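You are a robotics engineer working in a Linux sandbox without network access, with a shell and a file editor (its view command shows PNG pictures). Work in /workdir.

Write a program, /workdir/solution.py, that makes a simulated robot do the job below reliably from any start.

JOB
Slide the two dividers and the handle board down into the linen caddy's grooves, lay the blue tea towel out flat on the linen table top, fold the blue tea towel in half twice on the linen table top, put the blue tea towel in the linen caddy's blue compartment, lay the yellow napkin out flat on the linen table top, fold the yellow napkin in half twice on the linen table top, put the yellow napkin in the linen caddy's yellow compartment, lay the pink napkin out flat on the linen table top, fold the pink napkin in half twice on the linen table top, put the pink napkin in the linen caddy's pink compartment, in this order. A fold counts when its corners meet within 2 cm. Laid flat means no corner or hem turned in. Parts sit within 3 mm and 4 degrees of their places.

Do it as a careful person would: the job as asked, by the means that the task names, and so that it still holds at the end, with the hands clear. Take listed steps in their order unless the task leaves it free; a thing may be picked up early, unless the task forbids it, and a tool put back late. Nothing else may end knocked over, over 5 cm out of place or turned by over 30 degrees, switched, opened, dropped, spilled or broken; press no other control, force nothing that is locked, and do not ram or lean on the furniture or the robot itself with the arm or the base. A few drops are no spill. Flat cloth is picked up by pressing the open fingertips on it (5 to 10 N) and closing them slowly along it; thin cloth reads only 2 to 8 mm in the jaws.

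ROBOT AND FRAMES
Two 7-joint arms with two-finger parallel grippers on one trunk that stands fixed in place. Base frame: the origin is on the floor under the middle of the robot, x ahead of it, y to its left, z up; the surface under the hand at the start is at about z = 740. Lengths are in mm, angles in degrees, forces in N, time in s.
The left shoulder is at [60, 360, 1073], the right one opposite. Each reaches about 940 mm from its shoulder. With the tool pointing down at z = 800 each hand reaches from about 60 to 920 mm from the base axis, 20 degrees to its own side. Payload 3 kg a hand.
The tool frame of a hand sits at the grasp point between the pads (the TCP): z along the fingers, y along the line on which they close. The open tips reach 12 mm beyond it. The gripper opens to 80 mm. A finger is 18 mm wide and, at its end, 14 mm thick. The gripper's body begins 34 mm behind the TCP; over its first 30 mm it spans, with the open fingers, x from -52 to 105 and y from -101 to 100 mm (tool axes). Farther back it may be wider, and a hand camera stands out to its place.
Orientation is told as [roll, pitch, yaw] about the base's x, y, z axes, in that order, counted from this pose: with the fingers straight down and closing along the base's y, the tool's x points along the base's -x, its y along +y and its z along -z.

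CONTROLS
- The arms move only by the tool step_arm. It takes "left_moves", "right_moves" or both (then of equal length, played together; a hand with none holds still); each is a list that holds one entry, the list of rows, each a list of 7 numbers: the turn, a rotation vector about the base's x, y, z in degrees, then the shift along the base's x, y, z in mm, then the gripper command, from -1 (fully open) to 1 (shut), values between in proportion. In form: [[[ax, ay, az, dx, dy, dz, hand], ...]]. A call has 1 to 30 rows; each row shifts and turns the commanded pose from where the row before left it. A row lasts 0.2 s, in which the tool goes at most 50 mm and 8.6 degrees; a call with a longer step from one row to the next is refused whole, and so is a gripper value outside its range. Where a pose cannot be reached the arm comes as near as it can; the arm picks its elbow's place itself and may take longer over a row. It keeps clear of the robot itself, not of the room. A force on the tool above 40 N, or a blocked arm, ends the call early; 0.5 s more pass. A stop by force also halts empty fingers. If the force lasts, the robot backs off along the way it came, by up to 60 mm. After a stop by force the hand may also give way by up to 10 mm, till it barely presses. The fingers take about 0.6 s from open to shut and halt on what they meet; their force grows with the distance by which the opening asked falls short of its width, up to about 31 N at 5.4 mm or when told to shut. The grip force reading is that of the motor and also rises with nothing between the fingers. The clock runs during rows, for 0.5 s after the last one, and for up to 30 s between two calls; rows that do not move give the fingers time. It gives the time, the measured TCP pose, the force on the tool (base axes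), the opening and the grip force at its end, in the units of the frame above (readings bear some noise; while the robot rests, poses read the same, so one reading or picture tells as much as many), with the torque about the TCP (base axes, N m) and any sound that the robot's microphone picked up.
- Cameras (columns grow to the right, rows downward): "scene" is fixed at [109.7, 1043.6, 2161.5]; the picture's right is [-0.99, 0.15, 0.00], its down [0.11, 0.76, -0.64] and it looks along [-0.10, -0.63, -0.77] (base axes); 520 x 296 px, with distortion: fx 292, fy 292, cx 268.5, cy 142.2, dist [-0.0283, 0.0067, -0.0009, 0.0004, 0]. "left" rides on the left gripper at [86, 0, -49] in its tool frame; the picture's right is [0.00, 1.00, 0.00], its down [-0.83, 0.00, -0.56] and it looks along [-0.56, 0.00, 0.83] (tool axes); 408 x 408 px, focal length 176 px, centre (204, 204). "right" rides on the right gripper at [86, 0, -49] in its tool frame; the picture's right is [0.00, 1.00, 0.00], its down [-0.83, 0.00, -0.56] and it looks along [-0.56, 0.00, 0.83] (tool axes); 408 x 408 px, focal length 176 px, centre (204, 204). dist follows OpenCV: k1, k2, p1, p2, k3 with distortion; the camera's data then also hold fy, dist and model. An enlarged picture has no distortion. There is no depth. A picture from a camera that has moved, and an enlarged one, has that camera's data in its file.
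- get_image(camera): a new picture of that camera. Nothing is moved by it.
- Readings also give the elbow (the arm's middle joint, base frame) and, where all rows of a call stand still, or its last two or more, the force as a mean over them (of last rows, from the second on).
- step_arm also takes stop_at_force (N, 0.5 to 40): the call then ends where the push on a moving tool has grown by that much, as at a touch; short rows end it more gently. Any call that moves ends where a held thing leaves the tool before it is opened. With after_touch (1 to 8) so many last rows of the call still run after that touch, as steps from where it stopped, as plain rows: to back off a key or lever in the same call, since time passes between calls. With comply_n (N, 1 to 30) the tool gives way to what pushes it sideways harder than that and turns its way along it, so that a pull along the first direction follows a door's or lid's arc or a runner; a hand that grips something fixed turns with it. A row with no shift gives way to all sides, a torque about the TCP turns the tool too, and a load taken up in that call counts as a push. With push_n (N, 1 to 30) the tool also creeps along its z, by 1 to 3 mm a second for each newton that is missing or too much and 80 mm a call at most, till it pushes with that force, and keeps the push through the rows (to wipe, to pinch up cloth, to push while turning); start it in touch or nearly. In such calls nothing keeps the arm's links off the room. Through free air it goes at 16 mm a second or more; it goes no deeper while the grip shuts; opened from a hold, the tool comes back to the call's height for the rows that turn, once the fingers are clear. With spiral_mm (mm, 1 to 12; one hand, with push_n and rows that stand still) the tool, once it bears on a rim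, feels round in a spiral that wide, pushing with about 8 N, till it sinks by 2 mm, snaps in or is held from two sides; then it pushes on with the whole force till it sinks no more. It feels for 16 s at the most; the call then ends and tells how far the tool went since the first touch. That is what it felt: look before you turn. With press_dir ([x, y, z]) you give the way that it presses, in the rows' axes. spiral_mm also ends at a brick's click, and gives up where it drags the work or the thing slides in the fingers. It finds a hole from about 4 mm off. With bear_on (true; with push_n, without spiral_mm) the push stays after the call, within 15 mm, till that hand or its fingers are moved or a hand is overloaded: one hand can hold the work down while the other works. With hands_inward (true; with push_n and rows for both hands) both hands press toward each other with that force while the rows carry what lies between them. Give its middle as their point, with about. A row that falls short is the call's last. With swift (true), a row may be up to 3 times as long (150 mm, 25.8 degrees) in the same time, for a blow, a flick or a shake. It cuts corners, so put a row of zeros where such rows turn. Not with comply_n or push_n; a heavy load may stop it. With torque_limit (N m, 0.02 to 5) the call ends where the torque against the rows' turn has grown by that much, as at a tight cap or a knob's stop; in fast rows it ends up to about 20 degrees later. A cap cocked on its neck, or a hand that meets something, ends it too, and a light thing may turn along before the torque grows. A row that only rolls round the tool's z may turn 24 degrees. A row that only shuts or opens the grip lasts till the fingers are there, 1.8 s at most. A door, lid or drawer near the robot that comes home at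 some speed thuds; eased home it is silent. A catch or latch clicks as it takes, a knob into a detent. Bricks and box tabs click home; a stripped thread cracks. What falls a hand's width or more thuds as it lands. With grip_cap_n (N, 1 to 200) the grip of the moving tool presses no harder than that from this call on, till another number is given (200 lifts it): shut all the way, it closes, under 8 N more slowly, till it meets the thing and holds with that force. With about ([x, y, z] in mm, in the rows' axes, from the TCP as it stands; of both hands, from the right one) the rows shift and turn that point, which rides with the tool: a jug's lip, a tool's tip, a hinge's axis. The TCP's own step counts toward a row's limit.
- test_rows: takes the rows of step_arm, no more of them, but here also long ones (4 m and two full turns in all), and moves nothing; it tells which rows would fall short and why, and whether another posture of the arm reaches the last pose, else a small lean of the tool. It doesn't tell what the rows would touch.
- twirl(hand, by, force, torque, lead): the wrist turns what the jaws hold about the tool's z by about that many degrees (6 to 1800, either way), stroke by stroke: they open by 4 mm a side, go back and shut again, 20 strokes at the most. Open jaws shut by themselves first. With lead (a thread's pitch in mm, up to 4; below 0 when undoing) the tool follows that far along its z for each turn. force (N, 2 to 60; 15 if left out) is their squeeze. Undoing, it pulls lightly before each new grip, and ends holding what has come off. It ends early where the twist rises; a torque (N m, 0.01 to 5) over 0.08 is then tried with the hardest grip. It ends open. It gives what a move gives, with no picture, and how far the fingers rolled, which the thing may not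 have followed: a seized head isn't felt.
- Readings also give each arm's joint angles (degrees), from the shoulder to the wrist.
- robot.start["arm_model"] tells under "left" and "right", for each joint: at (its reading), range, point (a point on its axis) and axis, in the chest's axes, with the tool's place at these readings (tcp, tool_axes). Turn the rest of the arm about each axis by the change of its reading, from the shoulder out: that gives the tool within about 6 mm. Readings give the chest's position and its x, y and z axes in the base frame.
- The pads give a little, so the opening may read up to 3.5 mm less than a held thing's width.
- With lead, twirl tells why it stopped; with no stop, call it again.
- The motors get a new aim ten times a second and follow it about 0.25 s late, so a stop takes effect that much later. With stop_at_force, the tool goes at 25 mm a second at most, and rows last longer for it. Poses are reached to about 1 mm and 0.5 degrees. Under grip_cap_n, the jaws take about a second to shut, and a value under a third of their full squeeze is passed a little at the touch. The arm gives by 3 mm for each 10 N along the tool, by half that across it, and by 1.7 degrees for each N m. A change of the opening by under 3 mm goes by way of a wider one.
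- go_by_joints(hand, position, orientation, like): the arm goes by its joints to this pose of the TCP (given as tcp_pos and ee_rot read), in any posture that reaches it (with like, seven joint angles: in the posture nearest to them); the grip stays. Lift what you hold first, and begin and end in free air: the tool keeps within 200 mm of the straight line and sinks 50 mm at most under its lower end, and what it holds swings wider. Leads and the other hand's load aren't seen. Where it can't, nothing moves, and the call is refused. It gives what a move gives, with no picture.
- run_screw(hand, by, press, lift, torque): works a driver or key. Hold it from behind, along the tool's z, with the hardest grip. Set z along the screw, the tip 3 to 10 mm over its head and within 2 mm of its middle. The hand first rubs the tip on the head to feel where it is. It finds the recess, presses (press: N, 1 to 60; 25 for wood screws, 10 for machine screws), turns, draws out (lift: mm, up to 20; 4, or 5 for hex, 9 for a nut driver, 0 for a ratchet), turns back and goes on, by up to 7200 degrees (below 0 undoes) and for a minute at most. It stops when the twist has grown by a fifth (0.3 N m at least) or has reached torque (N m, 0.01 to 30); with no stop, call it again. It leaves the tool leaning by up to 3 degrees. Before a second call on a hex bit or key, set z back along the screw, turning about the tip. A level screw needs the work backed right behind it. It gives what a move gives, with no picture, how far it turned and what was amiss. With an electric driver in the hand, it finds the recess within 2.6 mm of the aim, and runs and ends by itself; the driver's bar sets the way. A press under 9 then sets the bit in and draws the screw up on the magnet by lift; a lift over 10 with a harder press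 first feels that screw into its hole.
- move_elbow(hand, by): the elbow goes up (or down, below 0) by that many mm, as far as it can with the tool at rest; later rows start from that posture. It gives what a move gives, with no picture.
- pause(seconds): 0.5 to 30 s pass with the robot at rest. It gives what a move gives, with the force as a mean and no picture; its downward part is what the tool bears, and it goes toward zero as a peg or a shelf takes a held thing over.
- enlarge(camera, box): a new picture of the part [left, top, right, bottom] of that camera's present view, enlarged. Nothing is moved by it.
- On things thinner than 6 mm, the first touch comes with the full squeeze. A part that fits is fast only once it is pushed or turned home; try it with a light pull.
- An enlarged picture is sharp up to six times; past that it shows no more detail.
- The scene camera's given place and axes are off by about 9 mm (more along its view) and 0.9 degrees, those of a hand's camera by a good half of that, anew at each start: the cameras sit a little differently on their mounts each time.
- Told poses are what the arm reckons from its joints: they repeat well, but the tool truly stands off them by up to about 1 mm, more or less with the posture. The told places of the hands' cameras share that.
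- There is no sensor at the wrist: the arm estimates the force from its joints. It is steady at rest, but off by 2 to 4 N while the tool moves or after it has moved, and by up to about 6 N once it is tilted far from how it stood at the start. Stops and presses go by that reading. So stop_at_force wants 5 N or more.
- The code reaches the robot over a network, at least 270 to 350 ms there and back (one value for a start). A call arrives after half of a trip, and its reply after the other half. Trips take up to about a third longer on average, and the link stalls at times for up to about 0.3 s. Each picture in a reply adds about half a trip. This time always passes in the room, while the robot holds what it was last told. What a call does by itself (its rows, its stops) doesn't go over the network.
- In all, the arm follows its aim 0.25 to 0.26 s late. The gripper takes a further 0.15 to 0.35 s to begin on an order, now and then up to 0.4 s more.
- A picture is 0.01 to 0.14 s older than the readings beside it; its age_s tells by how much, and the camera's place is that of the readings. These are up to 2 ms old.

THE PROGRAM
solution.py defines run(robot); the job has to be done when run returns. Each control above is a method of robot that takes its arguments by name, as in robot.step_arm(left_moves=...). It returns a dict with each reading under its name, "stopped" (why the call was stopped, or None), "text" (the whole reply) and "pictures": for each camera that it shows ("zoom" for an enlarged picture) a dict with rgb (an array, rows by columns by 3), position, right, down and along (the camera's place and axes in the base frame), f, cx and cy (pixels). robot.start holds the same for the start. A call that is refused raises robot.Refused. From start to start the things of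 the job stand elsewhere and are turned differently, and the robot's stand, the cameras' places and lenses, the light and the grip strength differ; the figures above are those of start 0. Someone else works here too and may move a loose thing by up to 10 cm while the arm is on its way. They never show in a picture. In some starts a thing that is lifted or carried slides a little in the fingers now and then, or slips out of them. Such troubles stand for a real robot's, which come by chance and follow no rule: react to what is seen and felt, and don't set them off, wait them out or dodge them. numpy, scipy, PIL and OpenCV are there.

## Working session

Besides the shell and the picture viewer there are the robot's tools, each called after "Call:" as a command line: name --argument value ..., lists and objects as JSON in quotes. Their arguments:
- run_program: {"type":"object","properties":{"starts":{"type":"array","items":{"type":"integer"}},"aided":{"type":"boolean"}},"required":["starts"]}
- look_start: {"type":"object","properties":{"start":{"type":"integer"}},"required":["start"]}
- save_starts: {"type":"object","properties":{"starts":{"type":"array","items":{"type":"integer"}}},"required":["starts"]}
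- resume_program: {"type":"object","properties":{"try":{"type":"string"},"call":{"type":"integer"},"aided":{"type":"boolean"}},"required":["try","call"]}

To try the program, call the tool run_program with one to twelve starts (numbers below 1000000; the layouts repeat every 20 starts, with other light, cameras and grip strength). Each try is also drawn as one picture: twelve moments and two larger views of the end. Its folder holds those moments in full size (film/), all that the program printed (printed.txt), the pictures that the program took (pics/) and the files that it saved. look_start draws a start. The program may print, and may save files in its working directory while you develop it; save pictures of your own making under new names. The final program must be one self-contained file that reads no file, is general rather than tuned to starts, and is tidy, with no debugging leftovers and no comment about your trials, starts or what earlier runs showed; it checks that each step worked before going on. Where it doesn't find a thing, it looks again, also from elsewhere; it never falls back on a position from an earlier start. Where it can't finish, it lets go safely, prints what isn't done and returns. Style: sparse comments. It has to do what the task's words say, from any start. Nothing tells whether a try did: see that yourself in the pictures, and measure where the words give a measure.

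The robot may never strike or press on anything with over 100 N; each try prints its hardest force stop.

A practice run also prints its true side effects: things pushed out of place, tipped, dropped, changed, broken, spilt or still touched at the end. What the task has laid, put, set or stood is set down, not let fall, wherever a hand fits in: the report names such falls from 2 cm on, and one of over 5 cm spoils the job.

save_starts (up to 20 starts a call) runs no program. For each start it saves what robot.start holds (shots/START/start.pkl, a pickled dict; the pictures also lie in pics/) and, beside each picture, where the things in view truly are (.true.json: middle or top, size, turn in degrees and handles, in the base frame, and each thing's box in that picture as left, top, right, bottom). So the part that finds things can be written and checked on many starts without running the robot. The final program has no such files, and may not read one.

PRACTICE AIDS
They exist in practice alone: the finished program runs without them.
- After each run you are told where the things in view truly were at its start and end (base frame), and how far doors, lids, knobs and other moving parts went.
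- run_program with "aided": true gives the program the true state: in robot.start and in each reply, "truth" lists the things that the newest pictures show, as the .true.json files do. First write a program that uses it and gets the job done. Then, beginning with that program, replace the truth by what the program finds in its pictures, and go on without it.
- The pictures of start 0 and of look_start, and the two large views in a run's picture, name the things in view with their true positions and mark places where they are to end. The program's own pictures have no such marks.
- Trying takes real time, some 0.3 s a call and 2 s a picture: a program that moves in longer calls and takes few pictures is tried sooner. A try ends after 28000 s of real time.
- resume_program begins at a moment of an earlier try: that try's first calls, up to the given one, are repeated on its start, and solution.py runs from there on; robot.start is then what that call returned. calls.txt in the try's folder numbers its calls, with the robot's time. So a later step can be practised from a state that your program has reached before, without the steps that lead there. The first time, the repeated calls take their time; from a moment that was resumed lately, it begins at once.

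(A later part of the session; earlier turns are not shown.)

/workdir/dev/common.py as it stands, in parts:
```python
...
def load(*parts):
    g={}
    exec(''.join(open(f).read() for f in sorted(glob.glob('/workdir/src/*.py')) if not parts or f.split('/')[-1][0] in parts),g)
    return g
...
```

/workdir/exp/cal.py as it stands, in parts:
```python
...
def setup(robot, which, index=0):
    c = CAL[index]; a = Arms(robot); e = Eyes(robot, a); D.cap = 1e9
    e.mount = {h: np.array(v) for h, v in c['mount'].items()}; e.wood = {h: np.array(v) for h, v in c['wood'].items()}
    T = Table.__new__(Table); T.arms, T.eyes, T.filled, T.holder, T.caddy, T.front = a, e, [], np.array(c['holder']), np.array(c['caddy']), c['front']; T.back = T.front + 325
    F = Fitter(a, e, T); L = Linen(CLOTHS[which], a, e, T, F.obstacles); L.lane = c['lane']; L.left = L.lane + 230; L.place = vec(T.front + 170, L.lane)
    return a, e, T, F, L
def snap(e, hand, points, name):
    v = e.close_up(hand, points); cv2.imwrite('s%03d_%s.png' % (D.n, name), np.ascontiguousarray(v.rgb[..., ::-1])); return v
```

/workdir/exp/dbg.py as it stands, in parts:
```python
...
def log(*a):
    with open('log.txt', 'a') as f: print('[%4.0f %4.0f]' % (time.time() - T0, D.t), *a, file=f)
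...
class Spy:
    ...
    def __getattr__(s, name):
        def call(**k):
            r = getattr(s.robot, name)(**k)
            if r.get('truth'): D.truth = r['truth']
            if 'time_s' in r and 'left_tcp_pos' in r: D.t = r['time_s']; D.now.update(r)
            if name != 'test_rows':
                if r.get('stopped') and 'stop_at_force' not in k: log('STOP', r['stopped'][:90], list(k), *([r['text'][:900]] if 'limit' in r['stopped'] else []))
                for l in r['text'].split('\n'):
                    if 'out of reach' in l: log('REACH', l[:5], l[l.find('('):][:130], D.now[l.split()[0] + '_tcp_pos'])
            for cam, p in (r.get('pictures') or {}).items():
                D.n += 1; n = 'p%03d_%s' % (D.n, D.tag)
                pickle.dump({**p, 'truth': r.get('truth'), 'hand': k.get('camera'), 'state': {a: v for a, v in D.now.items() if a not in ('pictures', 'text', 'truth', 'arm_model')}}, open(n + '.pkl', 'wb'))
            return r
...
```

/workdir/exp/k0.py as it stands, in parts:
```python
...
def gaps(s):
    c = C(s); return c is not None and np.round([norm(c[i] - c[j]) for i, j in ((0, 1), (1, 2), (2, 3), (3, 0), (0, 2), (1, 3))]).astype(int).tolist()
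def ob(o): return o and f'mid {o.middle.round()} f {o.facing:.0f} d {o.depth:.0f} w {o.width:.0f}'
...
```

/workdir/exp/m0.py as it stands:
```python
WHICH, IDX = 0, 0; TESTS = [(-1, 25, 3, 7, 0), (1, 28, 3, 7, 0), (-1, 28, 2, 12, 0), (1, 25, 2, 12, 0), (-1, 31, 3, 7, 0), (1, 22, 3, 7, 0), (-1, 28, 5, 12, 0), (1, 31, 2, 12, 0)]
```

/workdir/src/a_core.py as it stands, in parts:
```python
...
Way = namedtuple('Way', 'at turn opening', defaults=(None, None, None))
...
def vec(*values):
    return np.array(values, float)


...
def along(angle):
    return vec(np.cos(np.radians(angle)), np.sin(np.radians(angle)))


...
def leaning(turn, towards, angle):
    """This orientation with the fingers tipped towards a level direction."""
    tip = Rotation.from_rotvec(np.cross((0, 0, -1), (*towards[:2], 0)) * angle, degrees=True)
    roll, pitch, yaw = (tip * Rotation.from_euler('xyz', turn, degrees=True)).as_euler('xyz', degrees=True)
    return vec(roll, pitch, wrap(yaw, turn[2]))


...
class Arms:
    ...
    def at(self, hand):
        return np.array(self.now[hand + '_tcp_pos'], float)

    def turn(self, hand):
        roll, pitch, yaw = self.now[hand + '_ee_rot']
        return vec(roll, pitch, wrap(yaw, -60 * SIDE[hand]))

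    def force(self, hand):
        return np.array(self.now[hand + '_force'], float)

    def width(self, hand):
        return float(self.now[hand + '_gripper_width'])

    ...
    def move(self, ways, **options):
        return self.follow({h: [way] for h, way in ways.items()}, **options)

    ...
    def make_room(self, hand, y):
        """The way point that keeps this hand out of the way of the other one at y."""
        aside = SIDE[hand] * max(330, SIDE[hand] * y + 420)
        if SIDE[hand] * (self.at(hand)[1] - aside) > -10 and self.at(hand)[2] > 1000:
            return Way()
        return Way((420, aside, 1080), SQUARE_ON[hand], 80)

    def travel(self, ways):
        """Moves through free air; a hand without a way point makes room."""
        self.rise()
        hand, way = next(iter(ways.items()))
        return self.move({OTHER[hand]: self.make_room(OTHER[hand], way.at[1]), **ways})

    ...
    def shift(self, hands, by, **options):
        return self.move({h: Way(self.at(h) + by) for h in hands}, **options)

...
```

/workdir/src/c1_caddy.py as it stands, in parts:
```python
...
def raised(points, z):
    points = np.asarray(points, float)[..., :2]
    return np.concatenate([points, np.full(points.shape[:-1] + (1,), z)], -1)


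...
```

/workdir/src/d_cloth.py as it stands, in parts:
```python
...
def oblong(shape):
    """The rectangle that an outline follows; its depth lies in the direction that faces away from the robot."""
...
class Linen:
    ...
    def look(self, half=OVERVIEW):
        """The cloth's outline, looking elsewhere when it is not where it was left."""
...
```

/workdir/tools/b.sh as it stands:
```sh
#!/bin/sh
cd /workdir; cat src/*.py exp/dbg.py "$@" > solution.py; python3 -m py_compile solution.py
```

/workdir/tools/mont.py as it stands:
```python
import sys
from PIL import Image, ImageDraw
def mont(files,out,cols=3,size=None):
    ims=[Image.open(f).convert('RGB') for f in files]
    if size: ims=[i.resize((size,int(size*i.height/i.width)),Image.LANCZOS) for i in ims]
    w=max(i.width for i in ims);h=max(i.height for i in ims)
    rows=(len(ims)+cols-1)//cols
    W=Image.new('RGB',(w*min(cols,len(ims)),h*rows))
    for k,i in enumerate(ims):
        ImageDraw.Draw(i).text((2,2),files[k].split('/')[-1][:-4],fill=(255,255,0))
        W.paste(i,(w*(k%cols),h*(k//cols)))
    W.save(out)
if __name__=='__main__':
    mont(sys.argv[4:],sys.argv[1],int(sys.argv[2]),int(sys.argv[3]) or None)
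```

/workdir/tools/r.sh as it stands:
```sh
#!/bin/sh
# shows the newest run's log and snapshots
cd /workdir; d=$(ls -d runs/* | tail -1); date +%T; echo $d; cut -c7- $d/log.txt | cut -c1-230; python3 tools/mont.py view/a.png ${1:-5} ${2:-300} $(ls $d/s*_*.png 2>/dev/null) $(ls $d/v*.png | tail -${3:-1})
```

```bash
cd /workdir; for f in exp/m6.py exp/m7.py exp/m8.py; do echo "### $f"; cat $f; done; cat src/c1_caddy.py
```

```text
### exp/m6.py
def scoop2(L, hand, edge, facing, bite=45, lean=3):
    arms, outward, opening = L.arms, along(facing), bite + 12
    turn = leaning(closing_along(hand, facing), -outward, lean)
    grip = Way(raised(edge + outward * (opening / 2 - bite), DOWN), turn, opening)
    arms.travel(backed({hand: grip}, 110))
    if not L.touch_down({hand: grip}): return False
    at = arms.at(hand)
    arms.follow({hand: [Way(at - raised(outward * (opening - w) / 2, 1), None, w) for w in np.linspace(opening, 8, 8)[1:]]}, least=2, rest=1)
    arms.follow({hand: [Way(arms.at(hand) + (0, 0, 2)), Way(opening=SHUT)]})
    return arms.width(hand) > 0.8
def direct(L, strip, hand, e, bite=45, off=0):
    a = L.arms; c = strip.corners; ends = [(c[0] + c[1]) / 2 + along(strip.facing) * off, (c[2] + c[3]) / 2 + along(strip.facing) * off]
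    length = norm(ends[1] - ends[0]); way = unit(ends[1] - ends[0]); facing = heading(-way)
    ok = scoop2(L, hand, ends[0], facing, bite); base = closing_along(hand, facing)
    def see(name):
        p = a.at(hand); snap(e, hand, [p + (x, y, z) for x in (-70, 60) for y in (-70, 70) for z in (20, -40)], name)
        log(name, a.width(hand), gaps(L), rel(L, heading(way), ends[1]))
    def stop(s, z, lean, w=None): return Way(raised(ends[0] + way * s, TABLE + z), leaning(base, -way, lean), w)
    see('scooped')
    a.follow({hand: [stop(bite + 10, 35, 0), stop(length / 2 - 15, length / 2 - bite - 5, 0), stop(length / 2 + 15, length / 2 - bite - 5, 8), stop(length - 85, 52, 15), stop(length - bite - 3, 26, 15)]}, step=15)
    see('down')
    a.follow({hand: [stop(length - bite + 10, 25, 15, 24), stop(length - bite + 25, 23, 12, 40), stop(length + 35, 22, 10)]}, step=8)
    a.shift([hand], (0, 0, 60))
    L.place = ends[1] - way * length / 4; o = oblong(L.look(vec(120, 150))); log('FOLD2', ob(o), gaps(L), rel(L, heading(way), ends[1]))
    return o, way
def dress(L, o, way, h):
    a = L.arms; c = o.corners; fold = (c[0] + c[1]) / 2; hang = o.width - 24
    scoop2(L, h, fold, heading(-way), 48); at = a.at(h); log('scoop', a.width(h))
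    a.follow({h: [Way(raised(at[:2] + way * hang * part, DOWN + z)) for part, z in ((0.25, hang / 2), (0.7, hang), (0.7, hang + 40))]}, step=20)
    x, end = o.middle[0], L.table.right + 150
    def stop(run, z, lean): return Way((x, end + run, TABLE + z), leaning(vec(0, 0, 0), vec(0, 1), lean))
    start = skim_length(hang)
    a.follow({h: [stop(start, hang + 35, 20)]}, step=25, rest=2)
    a.follow({h: [stop(start - 25, hang + 4, 20), stop(start - 130, hang - 20, 20), stop(0, 31, 17)]}, step=15)
    L.let_go([h], (0, -20))
    L.place = vec(x, end + 60); o = oblong(L.look(vec(120, 150))); log('DRESSED', ob(o), gaps(L), rel(L, 90, o.middle))
    return o
def run(robot):
    robot = Spy(robot); a, e, T, F, L = setup(robot, WHICH, IDX)
    strip = oblong(L.look(vec(150, 240))); log('strip', ob(strip), gaps(L))
    a.move({'left': a.make_room('left', strip.middle[1] + 200)})
    o, way = direct(L, strip, 'right', e, BITE_, OFF)
    for _ in range(DRESS): o = dress(L, o, way, 'right'); way = along(o.facing + 90)
### exp/m7.py
def scoop2(L, hand, edge, facing, bite=45, lean=3, force=7):
    arms, outward, opening = L.arms, along(facing), bite + 12
    turn = leaning(closing_along(hand, facing), -outward, lean)
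    grip = Way(raised(edge + outward * (opening / 2 - bite), DOWN), turn, opening)
    arms.travel(backed({hand: grip}, 110))
    if not L.touch_down({hand: grip}, force): return False
    at = arms.at(hand)
    arms.follow({hand: [Way(at - raised(outward * (opening - w) / 2, 1), None, w) for w in np.linspace(opening, 8, 8)[1:]]}, least=2, rest=1)
    arms.follow({hand: [Way(arms.at(hand) + (0, 0, 2)), Way(opening=SHUT)]})
    return arms.width(hand) > 0.8
def direct(L, strip, hand, e, bite=45, off=0):
    a = L.arms; c = strip.corners; ends = [(c[0] + c[1]) / 2 + along(strip.facing) * off, (c[2] + c[3]) / 2 + along(strip.facing) * off]
    length = norm(ends[1] - ends[0]); way = unit(ends[1] - ends[0]); facing = heading(-way)
    ok = scoop2(L, hand, ends[0], facing, bite); base = closing_along(hand, facing)
    def see(name):
        p = a.at(hand); snap(e, hand, [p + (x, y, z) for x in (-70, 60) for y in (-70, 70) for z in (20, -40)], name)
        log(name, a.width(hand), gaps(L), rel(L, heading(way), ends[1]))
    def stop(s, z, lean, w=None): return Way(raised(ends[0] + way * s, TABLE + z), leaning(base, -way, lean), w)
    see('scooped')
    a.follow({hand: [stop(bite + 10, 35, 0), stop(length / 2 - 15, length / 2 - bite - 5, 0), stop(length / 2 + 15, length / 2 - bite - 5, 8), stop(length - 85, 52, 15), stop(length - bite - 3, 26, 15)]}, step=15)
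    see('down')
    a.follow({hand: [stop(length - bite + 10, 25, 15, 24), stop(length - bite + 25, 23, 12, 40), stop(length + 35, 22, 10)]}, step=8)
    a.shift([hand], (0, 0, 60))
    L.place = ends[1] - way * length / 4; o = oblong(L.look(vec(120, 150))); log('FOLD2', ob(o), gaps(L), rel(L, heading(way), ends[1]))
    return o, way

def dress(L, e, o, sense, h, bite, lean, force):
    a = L.arms; c = o.corners; way = along(o.facing + 90) * sense; fold = (c[0] + c[1]) / 2 if sense > 0 else (c[2] + c[3]) / 2; hang = o.width - bite + 24
    before = (C(L)[:, :2] - fold) @ way; order = ORDER[::sense]
    scoop2(L, h, fold, heading(-way), bite, lean, force); at = a.at(h); w = a.width(h)
    snap(e, h, [at + (x, y, z) for x in (-70, 60) for y in (-70, 70) for z in (20, -14)], 'sc'); scooped = (C(L)[:, :2] - fold) @ way
    a.follow({h: [Way(raised(at[:2] + way * hang * part, DOWN + z)) for part, z in ((0.25, hang / 2), (0.7, hang), (0.7, hang + 40))]}, step=20, rest=3)
    robot = a.robot; robot.get_image(camera=h); hung = a.at(h)[2] - C(L)[:, 2]; f = lambda v: np.round(v[order] - v[order][0]).astype(int).tolist()
    x, end = o.middle[0], L.table.right + (440 if sense > 0 else 150)
    def stop(run, z, lean): return Way((x, end - sense * run, TABLE + z), leaning(vec(0, 0, 0), vec(0, -sense), lean))
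    start = skim_length(hang)
    a.follow({h: [stop(start, hang + 35, 20)]}, step=25, rest=2)
    a.follow({h: [stop(start - 25, hang + 4, 20), stop(start - 130, hang - 20, 20), stop(0, 31, 17)]}, step=15)
    L.let_go([h], (0, 20 * sense))
    L.place = vec(x, end - sense * 60); o = oblong(L.look(vec(120, 150)))
    log('SCOOP', bite, lean, force, 'w', w, 'top>bottom before', f(before), 'scooped', f(scooped - before), 'hung', f(hung - before), 'laid', ob(o), gaps(L))
    return o
def run(robot):
    robot = Spy(robot); a, e, T, F, L = setup(robot, WHICH, IDX)
    strip = oblong(L.look(vec(150, 240))); log('strip', ob(strip), gaps(L))
    a.move({'left': a.make_room('left', strip.middle[1] + 200)})
    o, way = direct(L, strip, 'right', e, BITE_, OFF); sense = 1
    for t in DRESS: o = dress(L, e, o, sense, 'right', *t); sense = -sense
### exp/m8.py
def scoop2(L, hand, edge, facing, bite=45, lean=3, force=7):
    arms, outward, opening = L.arms, along(facing), bite + 12
    turn = leaning(closing_along(hand, facing), -outward, lean)
    grip = Way(raised(edge + outward * (opening / 2 - bite), DOWN), turn, opening)
    arms.travel(backed({hand: grip}, 110))
    if not L.touch_down({hand: grip}, force): return False
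    at = arms.at(hand)
    arms.follow({hand: [Way(at - raised(outward * (opening - w) / 2, 1), None, w) for w in np.linspace(opening, 8, 8)[1:]]}, least=2, rest=1)
    arms.follow({hand: [Way(arms.at(hand) + (0, 0, 2)), Way(opening=SHUT)]})
    return arms.width(hand) > 0.8

def trial(L, e, o, sense, h, bite, lean, force, off):
    a = L.arms; c = o.corners; way = along(o.facing + 90) * sense; edge = ((c[0] + c[1]) / 2 if sense > 0 else (c[2] + c[3]) / 2) + along(o.facing) * off
    idx = [i for i in range(4) if (C(L)[i, :2] - edge) @ way < 100]; side = along(o.facing)
    def st(origin): c = C(L)[idx]; return np.round(np.c_[(c[:, :2] - origin[:2]) @ -way, (c[:, :2] - origin[:2]) @ side, c[:, 2] - origin[2]]).astype(int).tolist()
    before = st(raised(edge, TABLE)); base = closing_along(h, heading(way))
    scoop2(L, h, edge, heading(-way), bite, lean, force); at = a.at(h); w = a.width(h)
    a.follow({h: [Way(at + raised(way * 15, 25)), Way(at + raised(way * 60, 90), base)]}, step=20, rest=2)
    p = a.at(h); snap(e, h, [p + (x, y, z) for x in (-70, 60) for y in (-50, 50) for z in (20, -14)], 'sc'); hung = st(p); w2 = a.width(h)
    a.follow({h: [Way(raised(edge + way * 50, TABLE + 45), leaning(base, way, 15)), Way(raised(edge + way * 12, TABLE + 28))]}, step=15); p = a.at(h)
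    a.grip([h], 26, rest=1); a.shift([h], (*(-way * 12), 45), step=15)
    L.place = o.middle; o = oblong(L.look(vec(140, o.width / 2 + 40)))
    log('T', bite, lean, force, 'w', w, w2, 'before', before, 'hung', hung, 'laid', st(raised(p, TABLE)))
    return o
def run(robot):
    robot = Spy(robot); a, e, T, F, L = setup(robot, WHICH, IDX)
    o = oblong(L.look(vec(150, 240))); log('strip', ob(o), gaps(L))
    a.move({'left': a.make_room('left', o.middle[1] + 200)})
    for t in TESTS: o = trial(L, e, o, t[0], 'right', *t[1:])


FLOOR = TABLE + 8
RIM = TABLE + 48
CADDY = vec(262, 125)
PATCH = vec(50, 85)
MOUNT_DOUBT = vec(4, 4, 8, 0.6, 0.6, 0.6)
# Each compartment's place along the caddy, and its patch's tint against the caddy's green.
COMPARTMENTS = {'yellow': (-166.0, vec(0.24, -0.44)), 'blue': (0.0, vec(-0.17, 0.39)), 'pink': (166.0, vec(0.44, 0.19))}
# The gripper's body, back, camera and wrist: their span in the tool's x, half width and end in z.
HAND_PARTS = ((-24, 24, 101, -34), (-52, 0, 18, -34), (0, 105, 18, -40), (-70, 105, 101, -100))
SQUARE = np.array([(-1, -1), (1, -1), (1, 1), (-1, 1)], float)


def placed(pose, points):
    """Points given in the frame (x, y, heading), in the base frame."""
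    points = np.asarray(points, float)
    return pose[:2] + points[..., :1] * along(pose[2]) + points[..., 1:2] * along(pose[2] + 90)


def raised(points, z):
    points = np.asarray(points, float)[..., :2]
    return np.concatenate([points, np.full(points.shape[:-1] + (1,), z)], -1)


def strung(*points):
    """Points every few mm along the line through these."""
    return np.concatenate([np.linspace(a, b, int(norm(np.subtract(a, b)) / 4) + 2) for a, b in zip(points, points[1:])])


def touches(points, way, opening, margin=4.0):
    """True if the hand would touch the table or one of these points on its way in to this way point."""
    axes = tool_axes(way.turn)
    x, y, z = ((points - way.at) @ axes).T
    hit = (np.abs(x) < 9 + margin) & (np.abs(y) < opening / 2 + 18 + margin - 0.3 * z) & (z < TIP + margin / 2)
    for first, last, half, depth in HAND_PARTS:
        hit |= (x > first - margin) & (x < last + margin) & (np.abs(y) < half + margin) & (z < margin + depth)
        hit |= min((way.at + axes @ (a, b, depth))[2] for a in (first, last) for b in (-half, half)) < TABLE + margin
    return bool(hit.any())


def spot_caddy(view):
    """The caddy's rough pose from its three patches, or None."""
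    plan = Plan(view, (100, -800), (1200, 400), FLOOR, 4)
    tint = np.where(plan.seen[..., None], cv2.blur(chroma(plan.rgb), (7, 7)), np.nan)
    best, pose = 0.45, None
    for angle in range(-30, 31, 4):
        def seen_at(*point):
            return np.roll(tint, -np.rint(placed(vec(0, 0, angle), point) / 4).astype(int), (0, 1))

        shares = []
        for place, contrast in COMPARTMENTS.values():
            for x, y in SQUARE:
                step = seen_at(place + 24 * x, 55 * y) - seen_at(place + 70 * x, 55 * y)
                shares.append(np.clip(1 - np.linalg.norm(step - contrast, axis=-1) / norm(contrast), 0, 1))
        score = cv2.blur(np.nan_to_num(shares).mean(0), (3, 13))
        if score.max() > best:
            best, pose = score.max(), vec(*plan.xy[np.unravel_index(score.argmax(), score.shape)], angle)
    return pose


def patch_levels(view, covered=()):
    tint = chroma(view.rgb, 0.7)
    return {colour: tint @ contrast / (contrast @ contrast)
            for colour, (_, contrast) in COMPARTMENTS.items() if colour not in covered}


def patches(view, levels, pose):
    """The scene of the coloured patches in one view."""
    return [(view, raised(placed(pose, SQUARE * PATCH + (COMPARTMENTS[colour][0], 0)), FLOOR), level)
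            for colour, level in levels.items()]


class Table:
    """Where the caddy stands and which part of the table top is free to work on."""

    def __init__(self, arms, eyes):
        self.arms, self.eyes = arms, eyes
        self.filled, self.holder = [], None
        self.caddy = self.find_caddy()
        views = self.calibrate()
        self.front = self.front_edge(views['right'][::2])
        self.back = self.front + 325
        for hand in HANDS:
            plan = Plan(views[hand][0], (self.front + 10, self.right + 15), (self.back, self.right + 300), TABLE, 2)
            eyes.wood[hand] = commonest(chroma(plan.rgb)[plan.seen])

    @property
    def right(self):
        return placed(self.caddy, SQUARE * CADDY)[:, 1].max()

    def fixtures(self):
        """Points along the top edges of the caddy and of the leaflet behind the work place."""
        rim = strung(*raised(placed(self.caddy, SQUARE[[0, 1, 2, 3, 0]] * CADDY), RIM))
        handle = strung(*raised(placed(self.caddy, [(CADDY[0] - 8, -100), (CADDY[0] - 8, 100)]), RIM + 30))
        leaflet = [strung((self.front + 495, self.right + 90, z), (self.front + 495, self.right + 560, z))
                   for z in np.arange(TABLE, TABLE + 280, 20)]
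        return np.concatenate([rim, handle, *leaflet])

    def find_caddy(self):
        pose = spot_caddy(View(self.arms.robot.start['pictures']['right']))
        for camera in ((420, -380, 1180), (600, -300, 1180), (350, -150, 1180)):
            if pose is None:
                self.eyes.go('right', camera, vec(0, 15, 0))
                pose = spot_caddy(self.eyes.whole('right'))
        if pose is None:
            raise Failed('the caddy is not to be seen')
        return pose

    def calibrate(self):
        """Measures the caddy's pose and both cameras' mounts from several sides; gives the views."""
        x, y, _ = self.caddy
        stations = {'right': [((x - 200, y + 50, 1050), (0, 18, 0)), ((x - 80, y - 70, 990), (0, 14, 90)),
                              ((x, y - 20, 1040), (0, 10, 160))],
                    'left': [((x - 240, max(y + 210, -170), 1080), (0, 0, -55)),
                             ((x - 80, max(y + 250, -110), 1100), (0, 0, -115))]}
        views = {hand: [] for hand in HANDS}
        for hand, poses in stations.items():
            for camera, turn in poses:
                self.eyes.go(hand, camera, vec(*turn))
                views[hand].append(self.eyes.whole(hand))
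        levels = {view: patch_levels(view) for hand in HANDS for view in views[hand]}

        def scene(values):
            items = []
            for hand, mount in zip(HANDS, values[3:].reshape(2, 6)):
                for view in views[hand]:
                    view.correct(mount)
                    items += patches(view, levels[view], values[:3])
            return items

        found, agreeing = fit_outlines(np.r_[self.caddy, np.zeros(12)], np.r_[30, 30, 10, MOUNT_DOUBT, MOUNT_DOUBT],
                                       scene, (24, 12, 5, 3))
        if agreeing < 400:
            raise Failed('the caddy could not be measured')
        self.caddy = found[:3]
        self.eyes.mount = dict(zip(HANDS, found[3:].reshape(2, 6)))
        return views

    def front_edge(self, views):
        """The table's near edge: where it cuts off the dark stand of the robot in every view."""
        end = placed(self.caddy, SQUARE * CADDY)[:, 0].min()
        steps = []
        for view in views:
            plan = Plan(view, (end - 150, self.caddy[1] - 100), (end - 4, self.caddy[1] + 280), TABLE)
            light = plan.rgb[..., 0] / (plan.rgb[-10:, :, 0].mean() + 1)
            both = plan.seen[6:] & plan.seen[:-6]
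            steps.append(((light[6:] - light[:-6]) * both).mean(1))
        return plan.low[0] + 3 + int(np.argmax(np.min(steps, 0)))

    def measure_caddy(self, hand):
        """Updates the caddy's pose from where the hand stands; true if the patches were seen."""
        view = self.eyes.whole(hand)
        levels, mount = patch_levels(view, self.filled), self.eyes.mount[hand]

        def scene(values):
            view.correct(mount + np.r_[view.told[1][2] * values[3], 0, 0, 0])
            return patches(view, levels, values[:3])

        found, agreeing = fit_outlines(np.r_[self.caddy, 0], (20, 20, 5, 1), scene, (16, 6, 2.5))
        if agreeing > 55:
            self.caddy = found[:3]
        return agreeing > 55

    def refind_caddy(self):
        for aside in ((-110, -60), (0, -20), (-180, 30)):
            self.eyes.go('right', raised(self.caddy[:2] + aside, 1100), vec(0, 15, 90))
            if self.measure_caddy('right'):
                return
            pose = spot_caddy(self.eyes.whole('right'))
            if pose is not None:
                self.caddy = pose
        raise Failed('the caddy is not to be seen')
```

```bash
cd /workdir; cat runs/050_start164/log.txt | grep '^\[' | cut -c1-220 | head -60; ls runs/040_start164; python3 - <<'E'
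import pickle,glob,json
p=pickle.load(open(sorted(glob.glob('/workdir/runs/040_start164/p*_stowed.pkl'))[-1],'rb'))
for t in p['truth']:
    if 'towel' in t['name'] or 'caddy' in t['name']: print(t)
E
```

```text
[   3  388] look 1 blue area 0.51 open 0.52
[   3  388] strip mid [494. -80.] f 8 d 131 w 399 [391, 6, 397, 5, 395, 392]
[  30  404] STOP stopped in row 15 (right hand): the held thing left the tool; the commanded pose is now th ['right_moves']
[  81  419] look 3 blue area 0.51 open 0.52
[  81  419] T 25 3 7 w 2.0 2.0 before [[-6, -62, 1], [-1, -57, 1]] hung [[32, -48, -12], [39, -43, -20]] laid [[12, -57, 1], [15, -50, 1]]
[ 178  448] look 5 blue area 0.51 open 0.51
[ 178  448] T 28 3 7 w 2.3 2.3 before [[-3, -63, 1], [-1, -60, 1]] hung [[5, -44, 9], [86, -53, -102]] laid [[25, -51, 8], [22, -64, 1]]
[ 254  478] look 7 blue area 0.51 open 0.51
[ 254  478] T 28 2 12 w 2.3 2.3 before [[-7, -64, 1], [-2, -56, 1]] hung [[36, -44, -8], [34, -42, -11]] laid [[12, -60, 1], [17, -48, 1]]
[ 284  493] STOP stopped in row 10 (right hand): the held thing left the tool; the commanded pose is now th ['right_moves']
[ 313  501] STOP stopped in row 8 (right hand): the force on the tool passed its limit at 40 N (the reading ['right_moves'] time_s: 500.7
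[ 330  508] look 9 blue area 0.50 open 0.5
[ 330  508] T 25 2 12 w 2.0 2.0 before [[-1, -53, 6], [-2, -63, 1]] hung [[6, -56, -14], [81, -55, -105]] laid [[17, -52, 3], [22, -57, 1]]
[ 392  537] look 11 blue area 0.50 open 0.51
[ 392  537] T 31 3 7 w 3.5 2.7 before [[-9, -66, 1], [-2, -55, 1]] hung [[7, -62, 8], [25, -42, 2]] laid [[23, -66, 1], [27, -53, 1]]
[ 419  550] STOP stopped in row 12 (right hand): the held thing left the tool; the commanded pose is now th ['right_moves']
[ 442  558] STOP stopped in row 8 (right hand): the force on the tool passed its limit at 40 N (the reading ['right_moves'] time_s: 557.9
[ 459  566] look 13 blue area 0.50 open 0.5
[ 459  566] T 22 3 7 w 2.0 2.0 before [[-6, -59, 3], [-1, -63, 1]] hung [[5, -58, -12], [82, -56, -106]] laid [[25, -50, 7], [22, -59, 1]]
[ 518  594] look 15 blue area 0.50 open 0.51
[ 518  594] T 28 5 12 w 2.7 2.3 before [[-10, -64, 1], [1, -51, 1]] hung [[-8, -64, 1], [14, -50, -2]] laid [[10, -65, 1], [19, -51, 1]]
[ 568  616] STOP stopped in row 8 (right hand): the force on the tool passed its limit at 40 N (the reading ['right_moves'] time_s: 615.7
[ 581  623] look 17 blue area 0.50 open 0.51
[ 581  623] T 31 2 12 w 2.0 2.0 before [[-2, -55, 5], [-5, -63, 1]] hung [[21, -46, -5], [78, -62, -99]] laid [[14, -52, 4], [12, -66, 1]]
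cal.pkl
calls.txt
film
film.png
log.txt
p001_pic.pkl
p002_pic.pkl
p003_pic.pkl
p004_pic.pkl
p005_pic.pkl
p006_lane.pkl
p007_look.pkl
p008_look.pkl
p009_look.pkl
p010_look.pkl
p011_look.pkl
p012_look.pkl
p013_look.pkl
p014_look.pkl
p015_look.pkl
p016_look.pkl
p017_look.pkl
p018_stowed.pkl
pics
printed.txt
solution.py
v007.png
v009.png
v010.png
v011.png
v012.png
v013.png
v014.png
v015.png
v016.png
v018.png
{'name': 'caddy handle board', 'centre': [355.0, -803.0, 15.0], 'size': [239.0, 6.0, 70.0], 'yaw': -90.0, 'tilt': 90, 'foot_top_z': [12.0, 18.0]}
{'name': 'blue tea towel', 'centre': [622.0, -507.0, 753.0], 'corners': [[560.0, -415.0, 751.0], [560.0, -601.0, 762.0], [683.0, -596.0, 749.0], [693.0, -415.0, 751.0]], 'top_z': 780.0, 'own_corners': [[567.0, -413.0, 749.0], [562.0, -416.0, 753.0], [560.0, -415.0, 751.0], [565.0, -415.0, 750.0]], 'lies_open': 0.24}
{'name': "linen caddy's blue compartment", 'top': [626.0, -495.0, 748.0], 'size': [228.0, 158.0], 'yaw': -90.0}
{'name': "linen caddy's yellow compartment", 'top': [460.0, -495.0, 748.0], 'size': [228.0, 158.0], 'yaw': -90.0}
{'name': "linen caddy's pink compartment", 'top': [792.0, -495.0, 748.0], 'size': [228.0, 158.0], 'yaw': -90.0}
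{'name': 'linen caddy', 'centre': [626.0, -495.0, 779.0], 'size': [250.0, 524.0, 78.0], 'yaw': -90.0, 'tilt': 0, 'foot_top_z': [740.0, 818.0]}
```

```bash
cd /workdir; sed -i "s/, \*(\[r\['text'\]\[:900\]\] if 'limit' in r\['stopped'\] else \[\]))/, [(D.now[h + '_tcp_pos'], D.now[h + '_force']) for h in HANDS] if 'limit' in r['stopped'] else '')/" exp/dbg.py; grep -n "STOP" exp/dbg.py
cat > exp/m9.py <<'E'
def run(robot):
    robot = Spy(robot); a, e, T, F, L = setup(robot, WHICH, IDX); h = 'right'
    o = oblong(L.look(vec(150, 240))); log('strip', ob(o), gaps(L))
    a.move({'left': a.make_room('left', o.middle[1] + 200)})
    bare = o.middle - along(o.facing) * 85; on = o.middle - along(o.facing) * 40
    a.travel({h: Way(raised(bare, 800), vec(0, 0, 0), 30)})
    for name, p, lean, f in [('bare', bare, 0, 7), ('bare', bare, 0, 14), ('on', on, 0, 7), ('on', on, 0, 14), ('bare', bare, 4, 7), ('bare', bare, -4, 7), ('bare', bare, 9, 7), ('bare', bare, -9, 7), ('bare', bare, 18, 7), ('bare', bare, -18, 7)]:
        t = leaning(vec(0, 0, 0), vec(0, 1), lean)
        a.move({h: Way(raised(p, 775), t, 30)}); a.move({h: Way(raised(p, 757 + abs(lean) * .4), t, 30)}); f0 = a.force(h)
        a.move({h: Way()}, least=10, push_n=f)
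        log(name, lean, f, 'z', a.at(h)[2], 'rot', a.turn(h), 'F', f0, a.force(h), 'T', np.array(a.now['right_wrist_torque']) * 100, a.width(h))
        z = a.at(h)[2]; a.move({h: Way()}, least=3); log('   after', a.at(h)[2], a.force(h))
        a.shift([h], (0, 0, 20))
    p = a.at(h); snap(e, h, [p + (x, y, z) for x in (-20, 20) for y in (-40, 40) for z in (20, -14)], 'tips')
E
tools/b.sh exp/k0.py exp/cal.py exp/m0.py exp/m9.py
```

```text
28:                if r.get('stopped') and 'stop_at_force' not in k: log('STOP', r['stopped'][:90], list(k), [(D.now[h + '_tcp_pos'], D.now[h + '_force']) for h in HANDS] if 'limit' in r['stopped'] else '')
```

Call:
resume_program --try "040_start164" --call 161 --aided true

```text
start 164: the program ran to its end; ended at 471 s after 55 calls; force stops 1, the hardest at 40 N; side effects: ln end on the floor; ln divider0 on the floor; ln divider1 on the floor; picture: runs/051_start164/film.png
truly, at the start (base frame, mm): caddy handle board middle [771.0, -183.0, 780.0], turned -86.0 degrees; white divider middle [695.0, -188.0, 765.0], turned -86.0 degrees; white divider middle [733.0, -186.0, 765.0], turned -86.0 degrees; blue tea towel middle [550.0, -93.0, 756.0], its own corners [[515.0, -39.0, 741.0], [432.0, -131.0, 741.0], [628.0, -135.0, 741.0], [572.0, 33.0, 741.0]], 41% lying open; linen table top top [674.0, -111.0, 740.0], turned -90.0 degrees; linen caddy's blue compartment top [626.0, -495.0, 748.0], turned -90.0 degrees; yellow napkin middle [477.0, 221.0, 757.0], its own corners [[418.0, 308.0, 741.0], [379.0, 180.0, 741.0], [504.0, 148.0, 741.0], [598.0, 246.0, 741.0]], 31% lying open; linen caddy's yellow compartment top [460.0, -495.0, 748.0], turned -90.0 degrees; pink napkin middle [741.0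, 259.0, 757.0], its own corners [[762.0, 385.0, 769.0], [744.0, 314.0, 741.0], [786.0, 149.0, 741.0], [654.0, 245.0, 741.0]], 32% lying open; linen caddy's pink compartment top [792.0, -495.0, 748.0], turned -90.0 degrees; linen caddy middle [626.0, -495.0, 779.0], turned -90.0 degrees; slotted holder middle [733.0, -186.0, 748.0], turned -86.0 degrees
truly, at the end (base frame, mm): blue tea towel middle [493.0, -82.0, 742.0], its own corners [[460.0, -284.0, 741.0], [406.0, 103.0, 741.0], [410.0, 107.0, 741.0], [465.0, -285.0, 741.0]], 52% lying open; linen table top top [674.0, -111.0, 740.0], turned -90.0 degrees; linen caddy's blue compartment top [626.0, -495.0, 748.0], turned -90.0 degrees; yellow napkin middle [477.0, 221.0, 757.0], its own corners [[418.0, 308.0, 741.0], [379.0, 180.0, 741.0], [504.0, 148.0, 741.0], [598.0, 246.0, 741.0]], 31% lying open; linen caddy's yellow compartment top [460.0, -495.0, 748.0], turned -90.0 degrees; pink napkin middle [741.0, 259.0, 757.0], its own corners [[762.0, 385.0, 769.0], [744.0, 314.0, 741.0], [786.0, 149.0, 741.0], [654.0, 245.0, 741.0]], 32% lying open; linen caddy's pink compartment top [792.0, -495.0, 748.0], turned -90.0 degrees; slotted holder middle [733.0, -185.0, 748.0], turned -86.0 degrees
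```

```bash
cd /workdir; tools/r.sh 2 400 0 2>&1 | head -40
```

```text
05:48:15
runs/051_start164
 388] look 1 blue area 0.51 open 0.52
 388] strip mid [494. -80.] f 8 d 130 w 399 [391, 6, 397, 5, 395, 392]
 399] bare 0 7 z 752.5 rot [-0.1  0.   0.4] F [-2.4 -1.4  0.7] [-3.1 -0.7  6.5] T [  3. -15. -20.] 30.0
 401]    after 752.5 [-2.7 -1.3  6.3]
 405] STOP stopped in row 3 (right hand): the force on the tool passed its limit at 40 N (the reading ['right_moves', 'push_n'] [([421.1, 538.8, 1080.3], [-1.3, -0.4, -1.9]), ([410.0, -92.2, 752.5], [-0.7, 0.2, 0.8])]
 405] bare 0 14 z 752.5 rot [ 0.   0.  -0.1] F [-0.8 -1.5 -0.4] [-0.7  0.2  0.8] T [  4. -24. -16.] 30.0
 407]    after 752.5 [-1.   0.5  1. ]
 413] on 0 7 z 755.0 rot [-0.1  0.  -0.1] F [ 1.4 -1.1  2.8] [-3.9 -2.3  6.9] T [ -5. -48. -10.] 30.0
 414]    after 755.0 [-3.5 -1.5  6.4]
 420] on 0 14 z 754.9 rot [ 0.2  0.  -0.1] F [-0.1 -0.6  1. ] [ 0.4 -1.7  7.5] T [ 15. -12.  -6.] 30.0
 422]    after 754.9 [-1.3  0.6  8.5]
 428] bare 4 7 z 754.2 rot [ 3.7  0.  -0.1] F [-0.7  0.2  3.7] [-1.7 -0.2  7.6] T [-19.  15.  -8.] 30.0
 429]    after 754.2 [-1.5 -0.6  7.6]
 436] bare -4 7 z 754.4 rot [-3.9  0.  -0.1] F [-1.2 -0.9  1.9] [-1.9 -4.2  7.2] T [ 45. -16.  -9.] 30.0
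 437]    after 754.4 [-2.3 -4.5  7. ]
 443] bare 9 7 z 756.5 rot [8.7 0.2 0. ] F [-1.  -0.6  1.7] [-3.1 -2.6  6.1] T [  9. -41. -12.] 30.0
 445]    after 756.5 [-2.9 -2.7  6. ]
 451] bare -9 7 z 756.6 rot [-8.8 -0.1  0. ] F [-1.1  0.5  1.4] [-2.9  0.3  7.4] T [ 24. -21. -12.] 30.0
 452]    after 756.6 [-2.6  0.3  7.6]
 459] bare 18 7 z 760.9 rot [17.9  0.  -0.3] F [-2.2 -1.8  3.3] [-1.7 -4.6  8. ] T [ 20. -15.   1.] 30.0
 460]    after 760.9 [-2.  -4.7  7.6]
 467] bare -18 7 z 760.6 rot [-17.7   0.1  -0.2] F [-2.4  1.3  0.7] [-3.1  0.2  3.6] T [ 10. -45.  -4.] 30.0
 469]    after 760.6 [-3.4  0.   3.4]
```

```bash
cd /workdir; grep -h -E "FLAT|not flat" runs/040_*/log.txt | cut -c13-175; grep -h '^\[' runs/049*/log.txt | grep -E "scooped|down|FOLD2" | cut -c13-200 | head -4;  grep -h '^\[' runs/048*/log.txt | grep -E "scooped|down|FOLD2" | cut -c13-200 | head -4; grep -n "def obstacles" -A8 src/c2_boards.py
```

```text
FLAT mid [543. -25.] f -2 d 257 w 395 [260. 394. 255. 395.] [-5. -8. -3. -4.] true [388, 251, 390, 255, 466, 462] [[127, 198, 1], [128, -190, 1], [-123, -195, 1], 
FLAT mid [442.  41.] f -0 d 255 w 390 [257. 387. 253. 393.] [-4.  1. -2. -3.] true [392, 252, 385, 259, 470, 460] [[-126, 199, 3], [-124, -193, 1], [128, -197, 8],
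not flat mid [426.  33.] f 2 d 257 w 359 [258. 357. 256. 361.] [-2. -1. -1. -5.] true [326, 258, 327, 255, 415, 415] [[-126, 179, 1], [-129, -147, 1], [130, -148, 
not flat mid [492.  -4.] f 0 d 256 w 392 [257. 388. 255. 396.] [-3. -2. -9. -5.] true [390, 254, 372, 238, 465, 441] [[-123, 196, 7], [-124, -194, 3], [130, -195, 
FLAT mid [478.   3.] f 0 d 258 w 392 [260. 391. 256. 392.] [-6. -1. -3. -8.] true [388, 256, 380, 245, 465, 452] [[129, 196, 1], [131, -192, 1], [-125, -193, 2], [
not flat mid [ 419. -113.] f -0 d 190 w 357 [193. 363. 188. 352.] [-0. -8. -2. -0.] true [330, 201, 319, 217, 386, 385] [[91, -152, 3], [92, 178, 3], [-98, 177, -6
not flat mid [461. -79.] f 1 d 258 w 358 [257. 358. 259. 358.] [-1. -0. -2. -6.] true [326, 256, 325, 256, 417, 411] [[-128, -148, 1], [-123, 178, 1], [133, 177, 1
not flat mid [ 474. -101.] f 2 d 254 w 384 [249. 396. 260. 372.] [-74.  -5.   1.  -7.] true [390, 257, 327, 160, 469, 328] [[128, -201, 3], [127, 189, 6], [-131, 1
FLAT mid [474. -80.] f 2 d 258 w 395 [258. 396. 259. 393.] [-4. -2. -4. -3.] true [388, 256, 394, 256, 469, 467] [[-129, -194, 1], [-126, 194, 1], [130, 196, 1], [
FLAT mid [543.  88.] f 1 d 257 w 391 [257. 387. 256. 395.] [-3. -4. -3. -4.] true [393, 253, 379, 259, 464, 462] [[-124, 197, 4], [-126, -196, 1], [127, -193, 2], 
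FLAT mid [594.   0.] f -1 d 256 w 394 [258. 395. 255. 393.] [-2. -1. -2. -4.] true [388, 253, 393, 255, 466, 465] [[-124, 195, 7], [-122, -194, 3], [131, -196, 7],
FLAT mid [493. 121.] f -0 d 256 w 392 [256. 386. 257. 397.] [-3.  1. -1. -5.] true [392, 255, 385, 255, 466, 463] [[-123, 197, 6], [-125, -195, 2], [130, -195, 7],
not flat mid [475. 133.] f -2 d 258 w 363 [258. 363. 258. 363.] [ -4.  -1. -10.  -2.] true [328, 254, 372, 217, 419, 422] [[-126, 150, 1], [-124, -178, 4], [130, -
scooped 4.7 [379, 6, 385, 4, 383, 380] [[-389, 57, 1], [-11, 63, 1], [-6, 58, 1], [-391, 53, 1]]
down 2.3 [32, 4, 37, 7, 35, 35] [[-26, 65, 12], [5, 63, 2], [7, 60, 1], [-27, 59, 15]]
FOLD2 mid [473.  91.] f 11 d 132 w 216 [32, 4, 39, 6, 35, 36] [[43, 65, 4], [75, 61, 2], [78, 59, 1], [40, 61, 7]]
SCOOP 32 3 7 w 3.1 top>bottom before [0, 4, 35, 38] scooped [0, 2, 1, 2] hung [0, 15, 17, 18] laid mid [471. -12.] f -0 d 130 w 227 [43, 6, 65, 17, 48, 60]
scooped 3.1 [377, 7, 378, 27, 382, 372] [[-384, 49, 26], [-9, 62, 1], [-3, 59, 1], [-380, 36, 3]]
down 3.1 [48, 5, 57, 14, 52, 55] [[-42, 55, 30], [-3, 61, 2], [1, 57, 1], [-47, 42, 28]]
FOLD2 mid [481.  23.] f 6 d 130 w 200 [9, 6, 23, 15, 11, 22] [[-1, 59, 11], [-1, 60, 2], [4, 57, 1], [-8, 49, 20]]
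198:    def obstacles(self):
199-        seated = [board_edges(board, upright(self.groove(board), FLOOR)) for board in self.seated]
200-        return np.concatenate([self.table.fixtures(), *seated, *self.waiting])
201-
202-    def groove(self, board):
203-        return vec(*placed(self.table.caddy, (board.groove, 0)), self.table.caddy[2] + 90)
204-
205-    def bench(self):
206-        return vec(self.table.front + 175, self.table.right + 120, 0)
```

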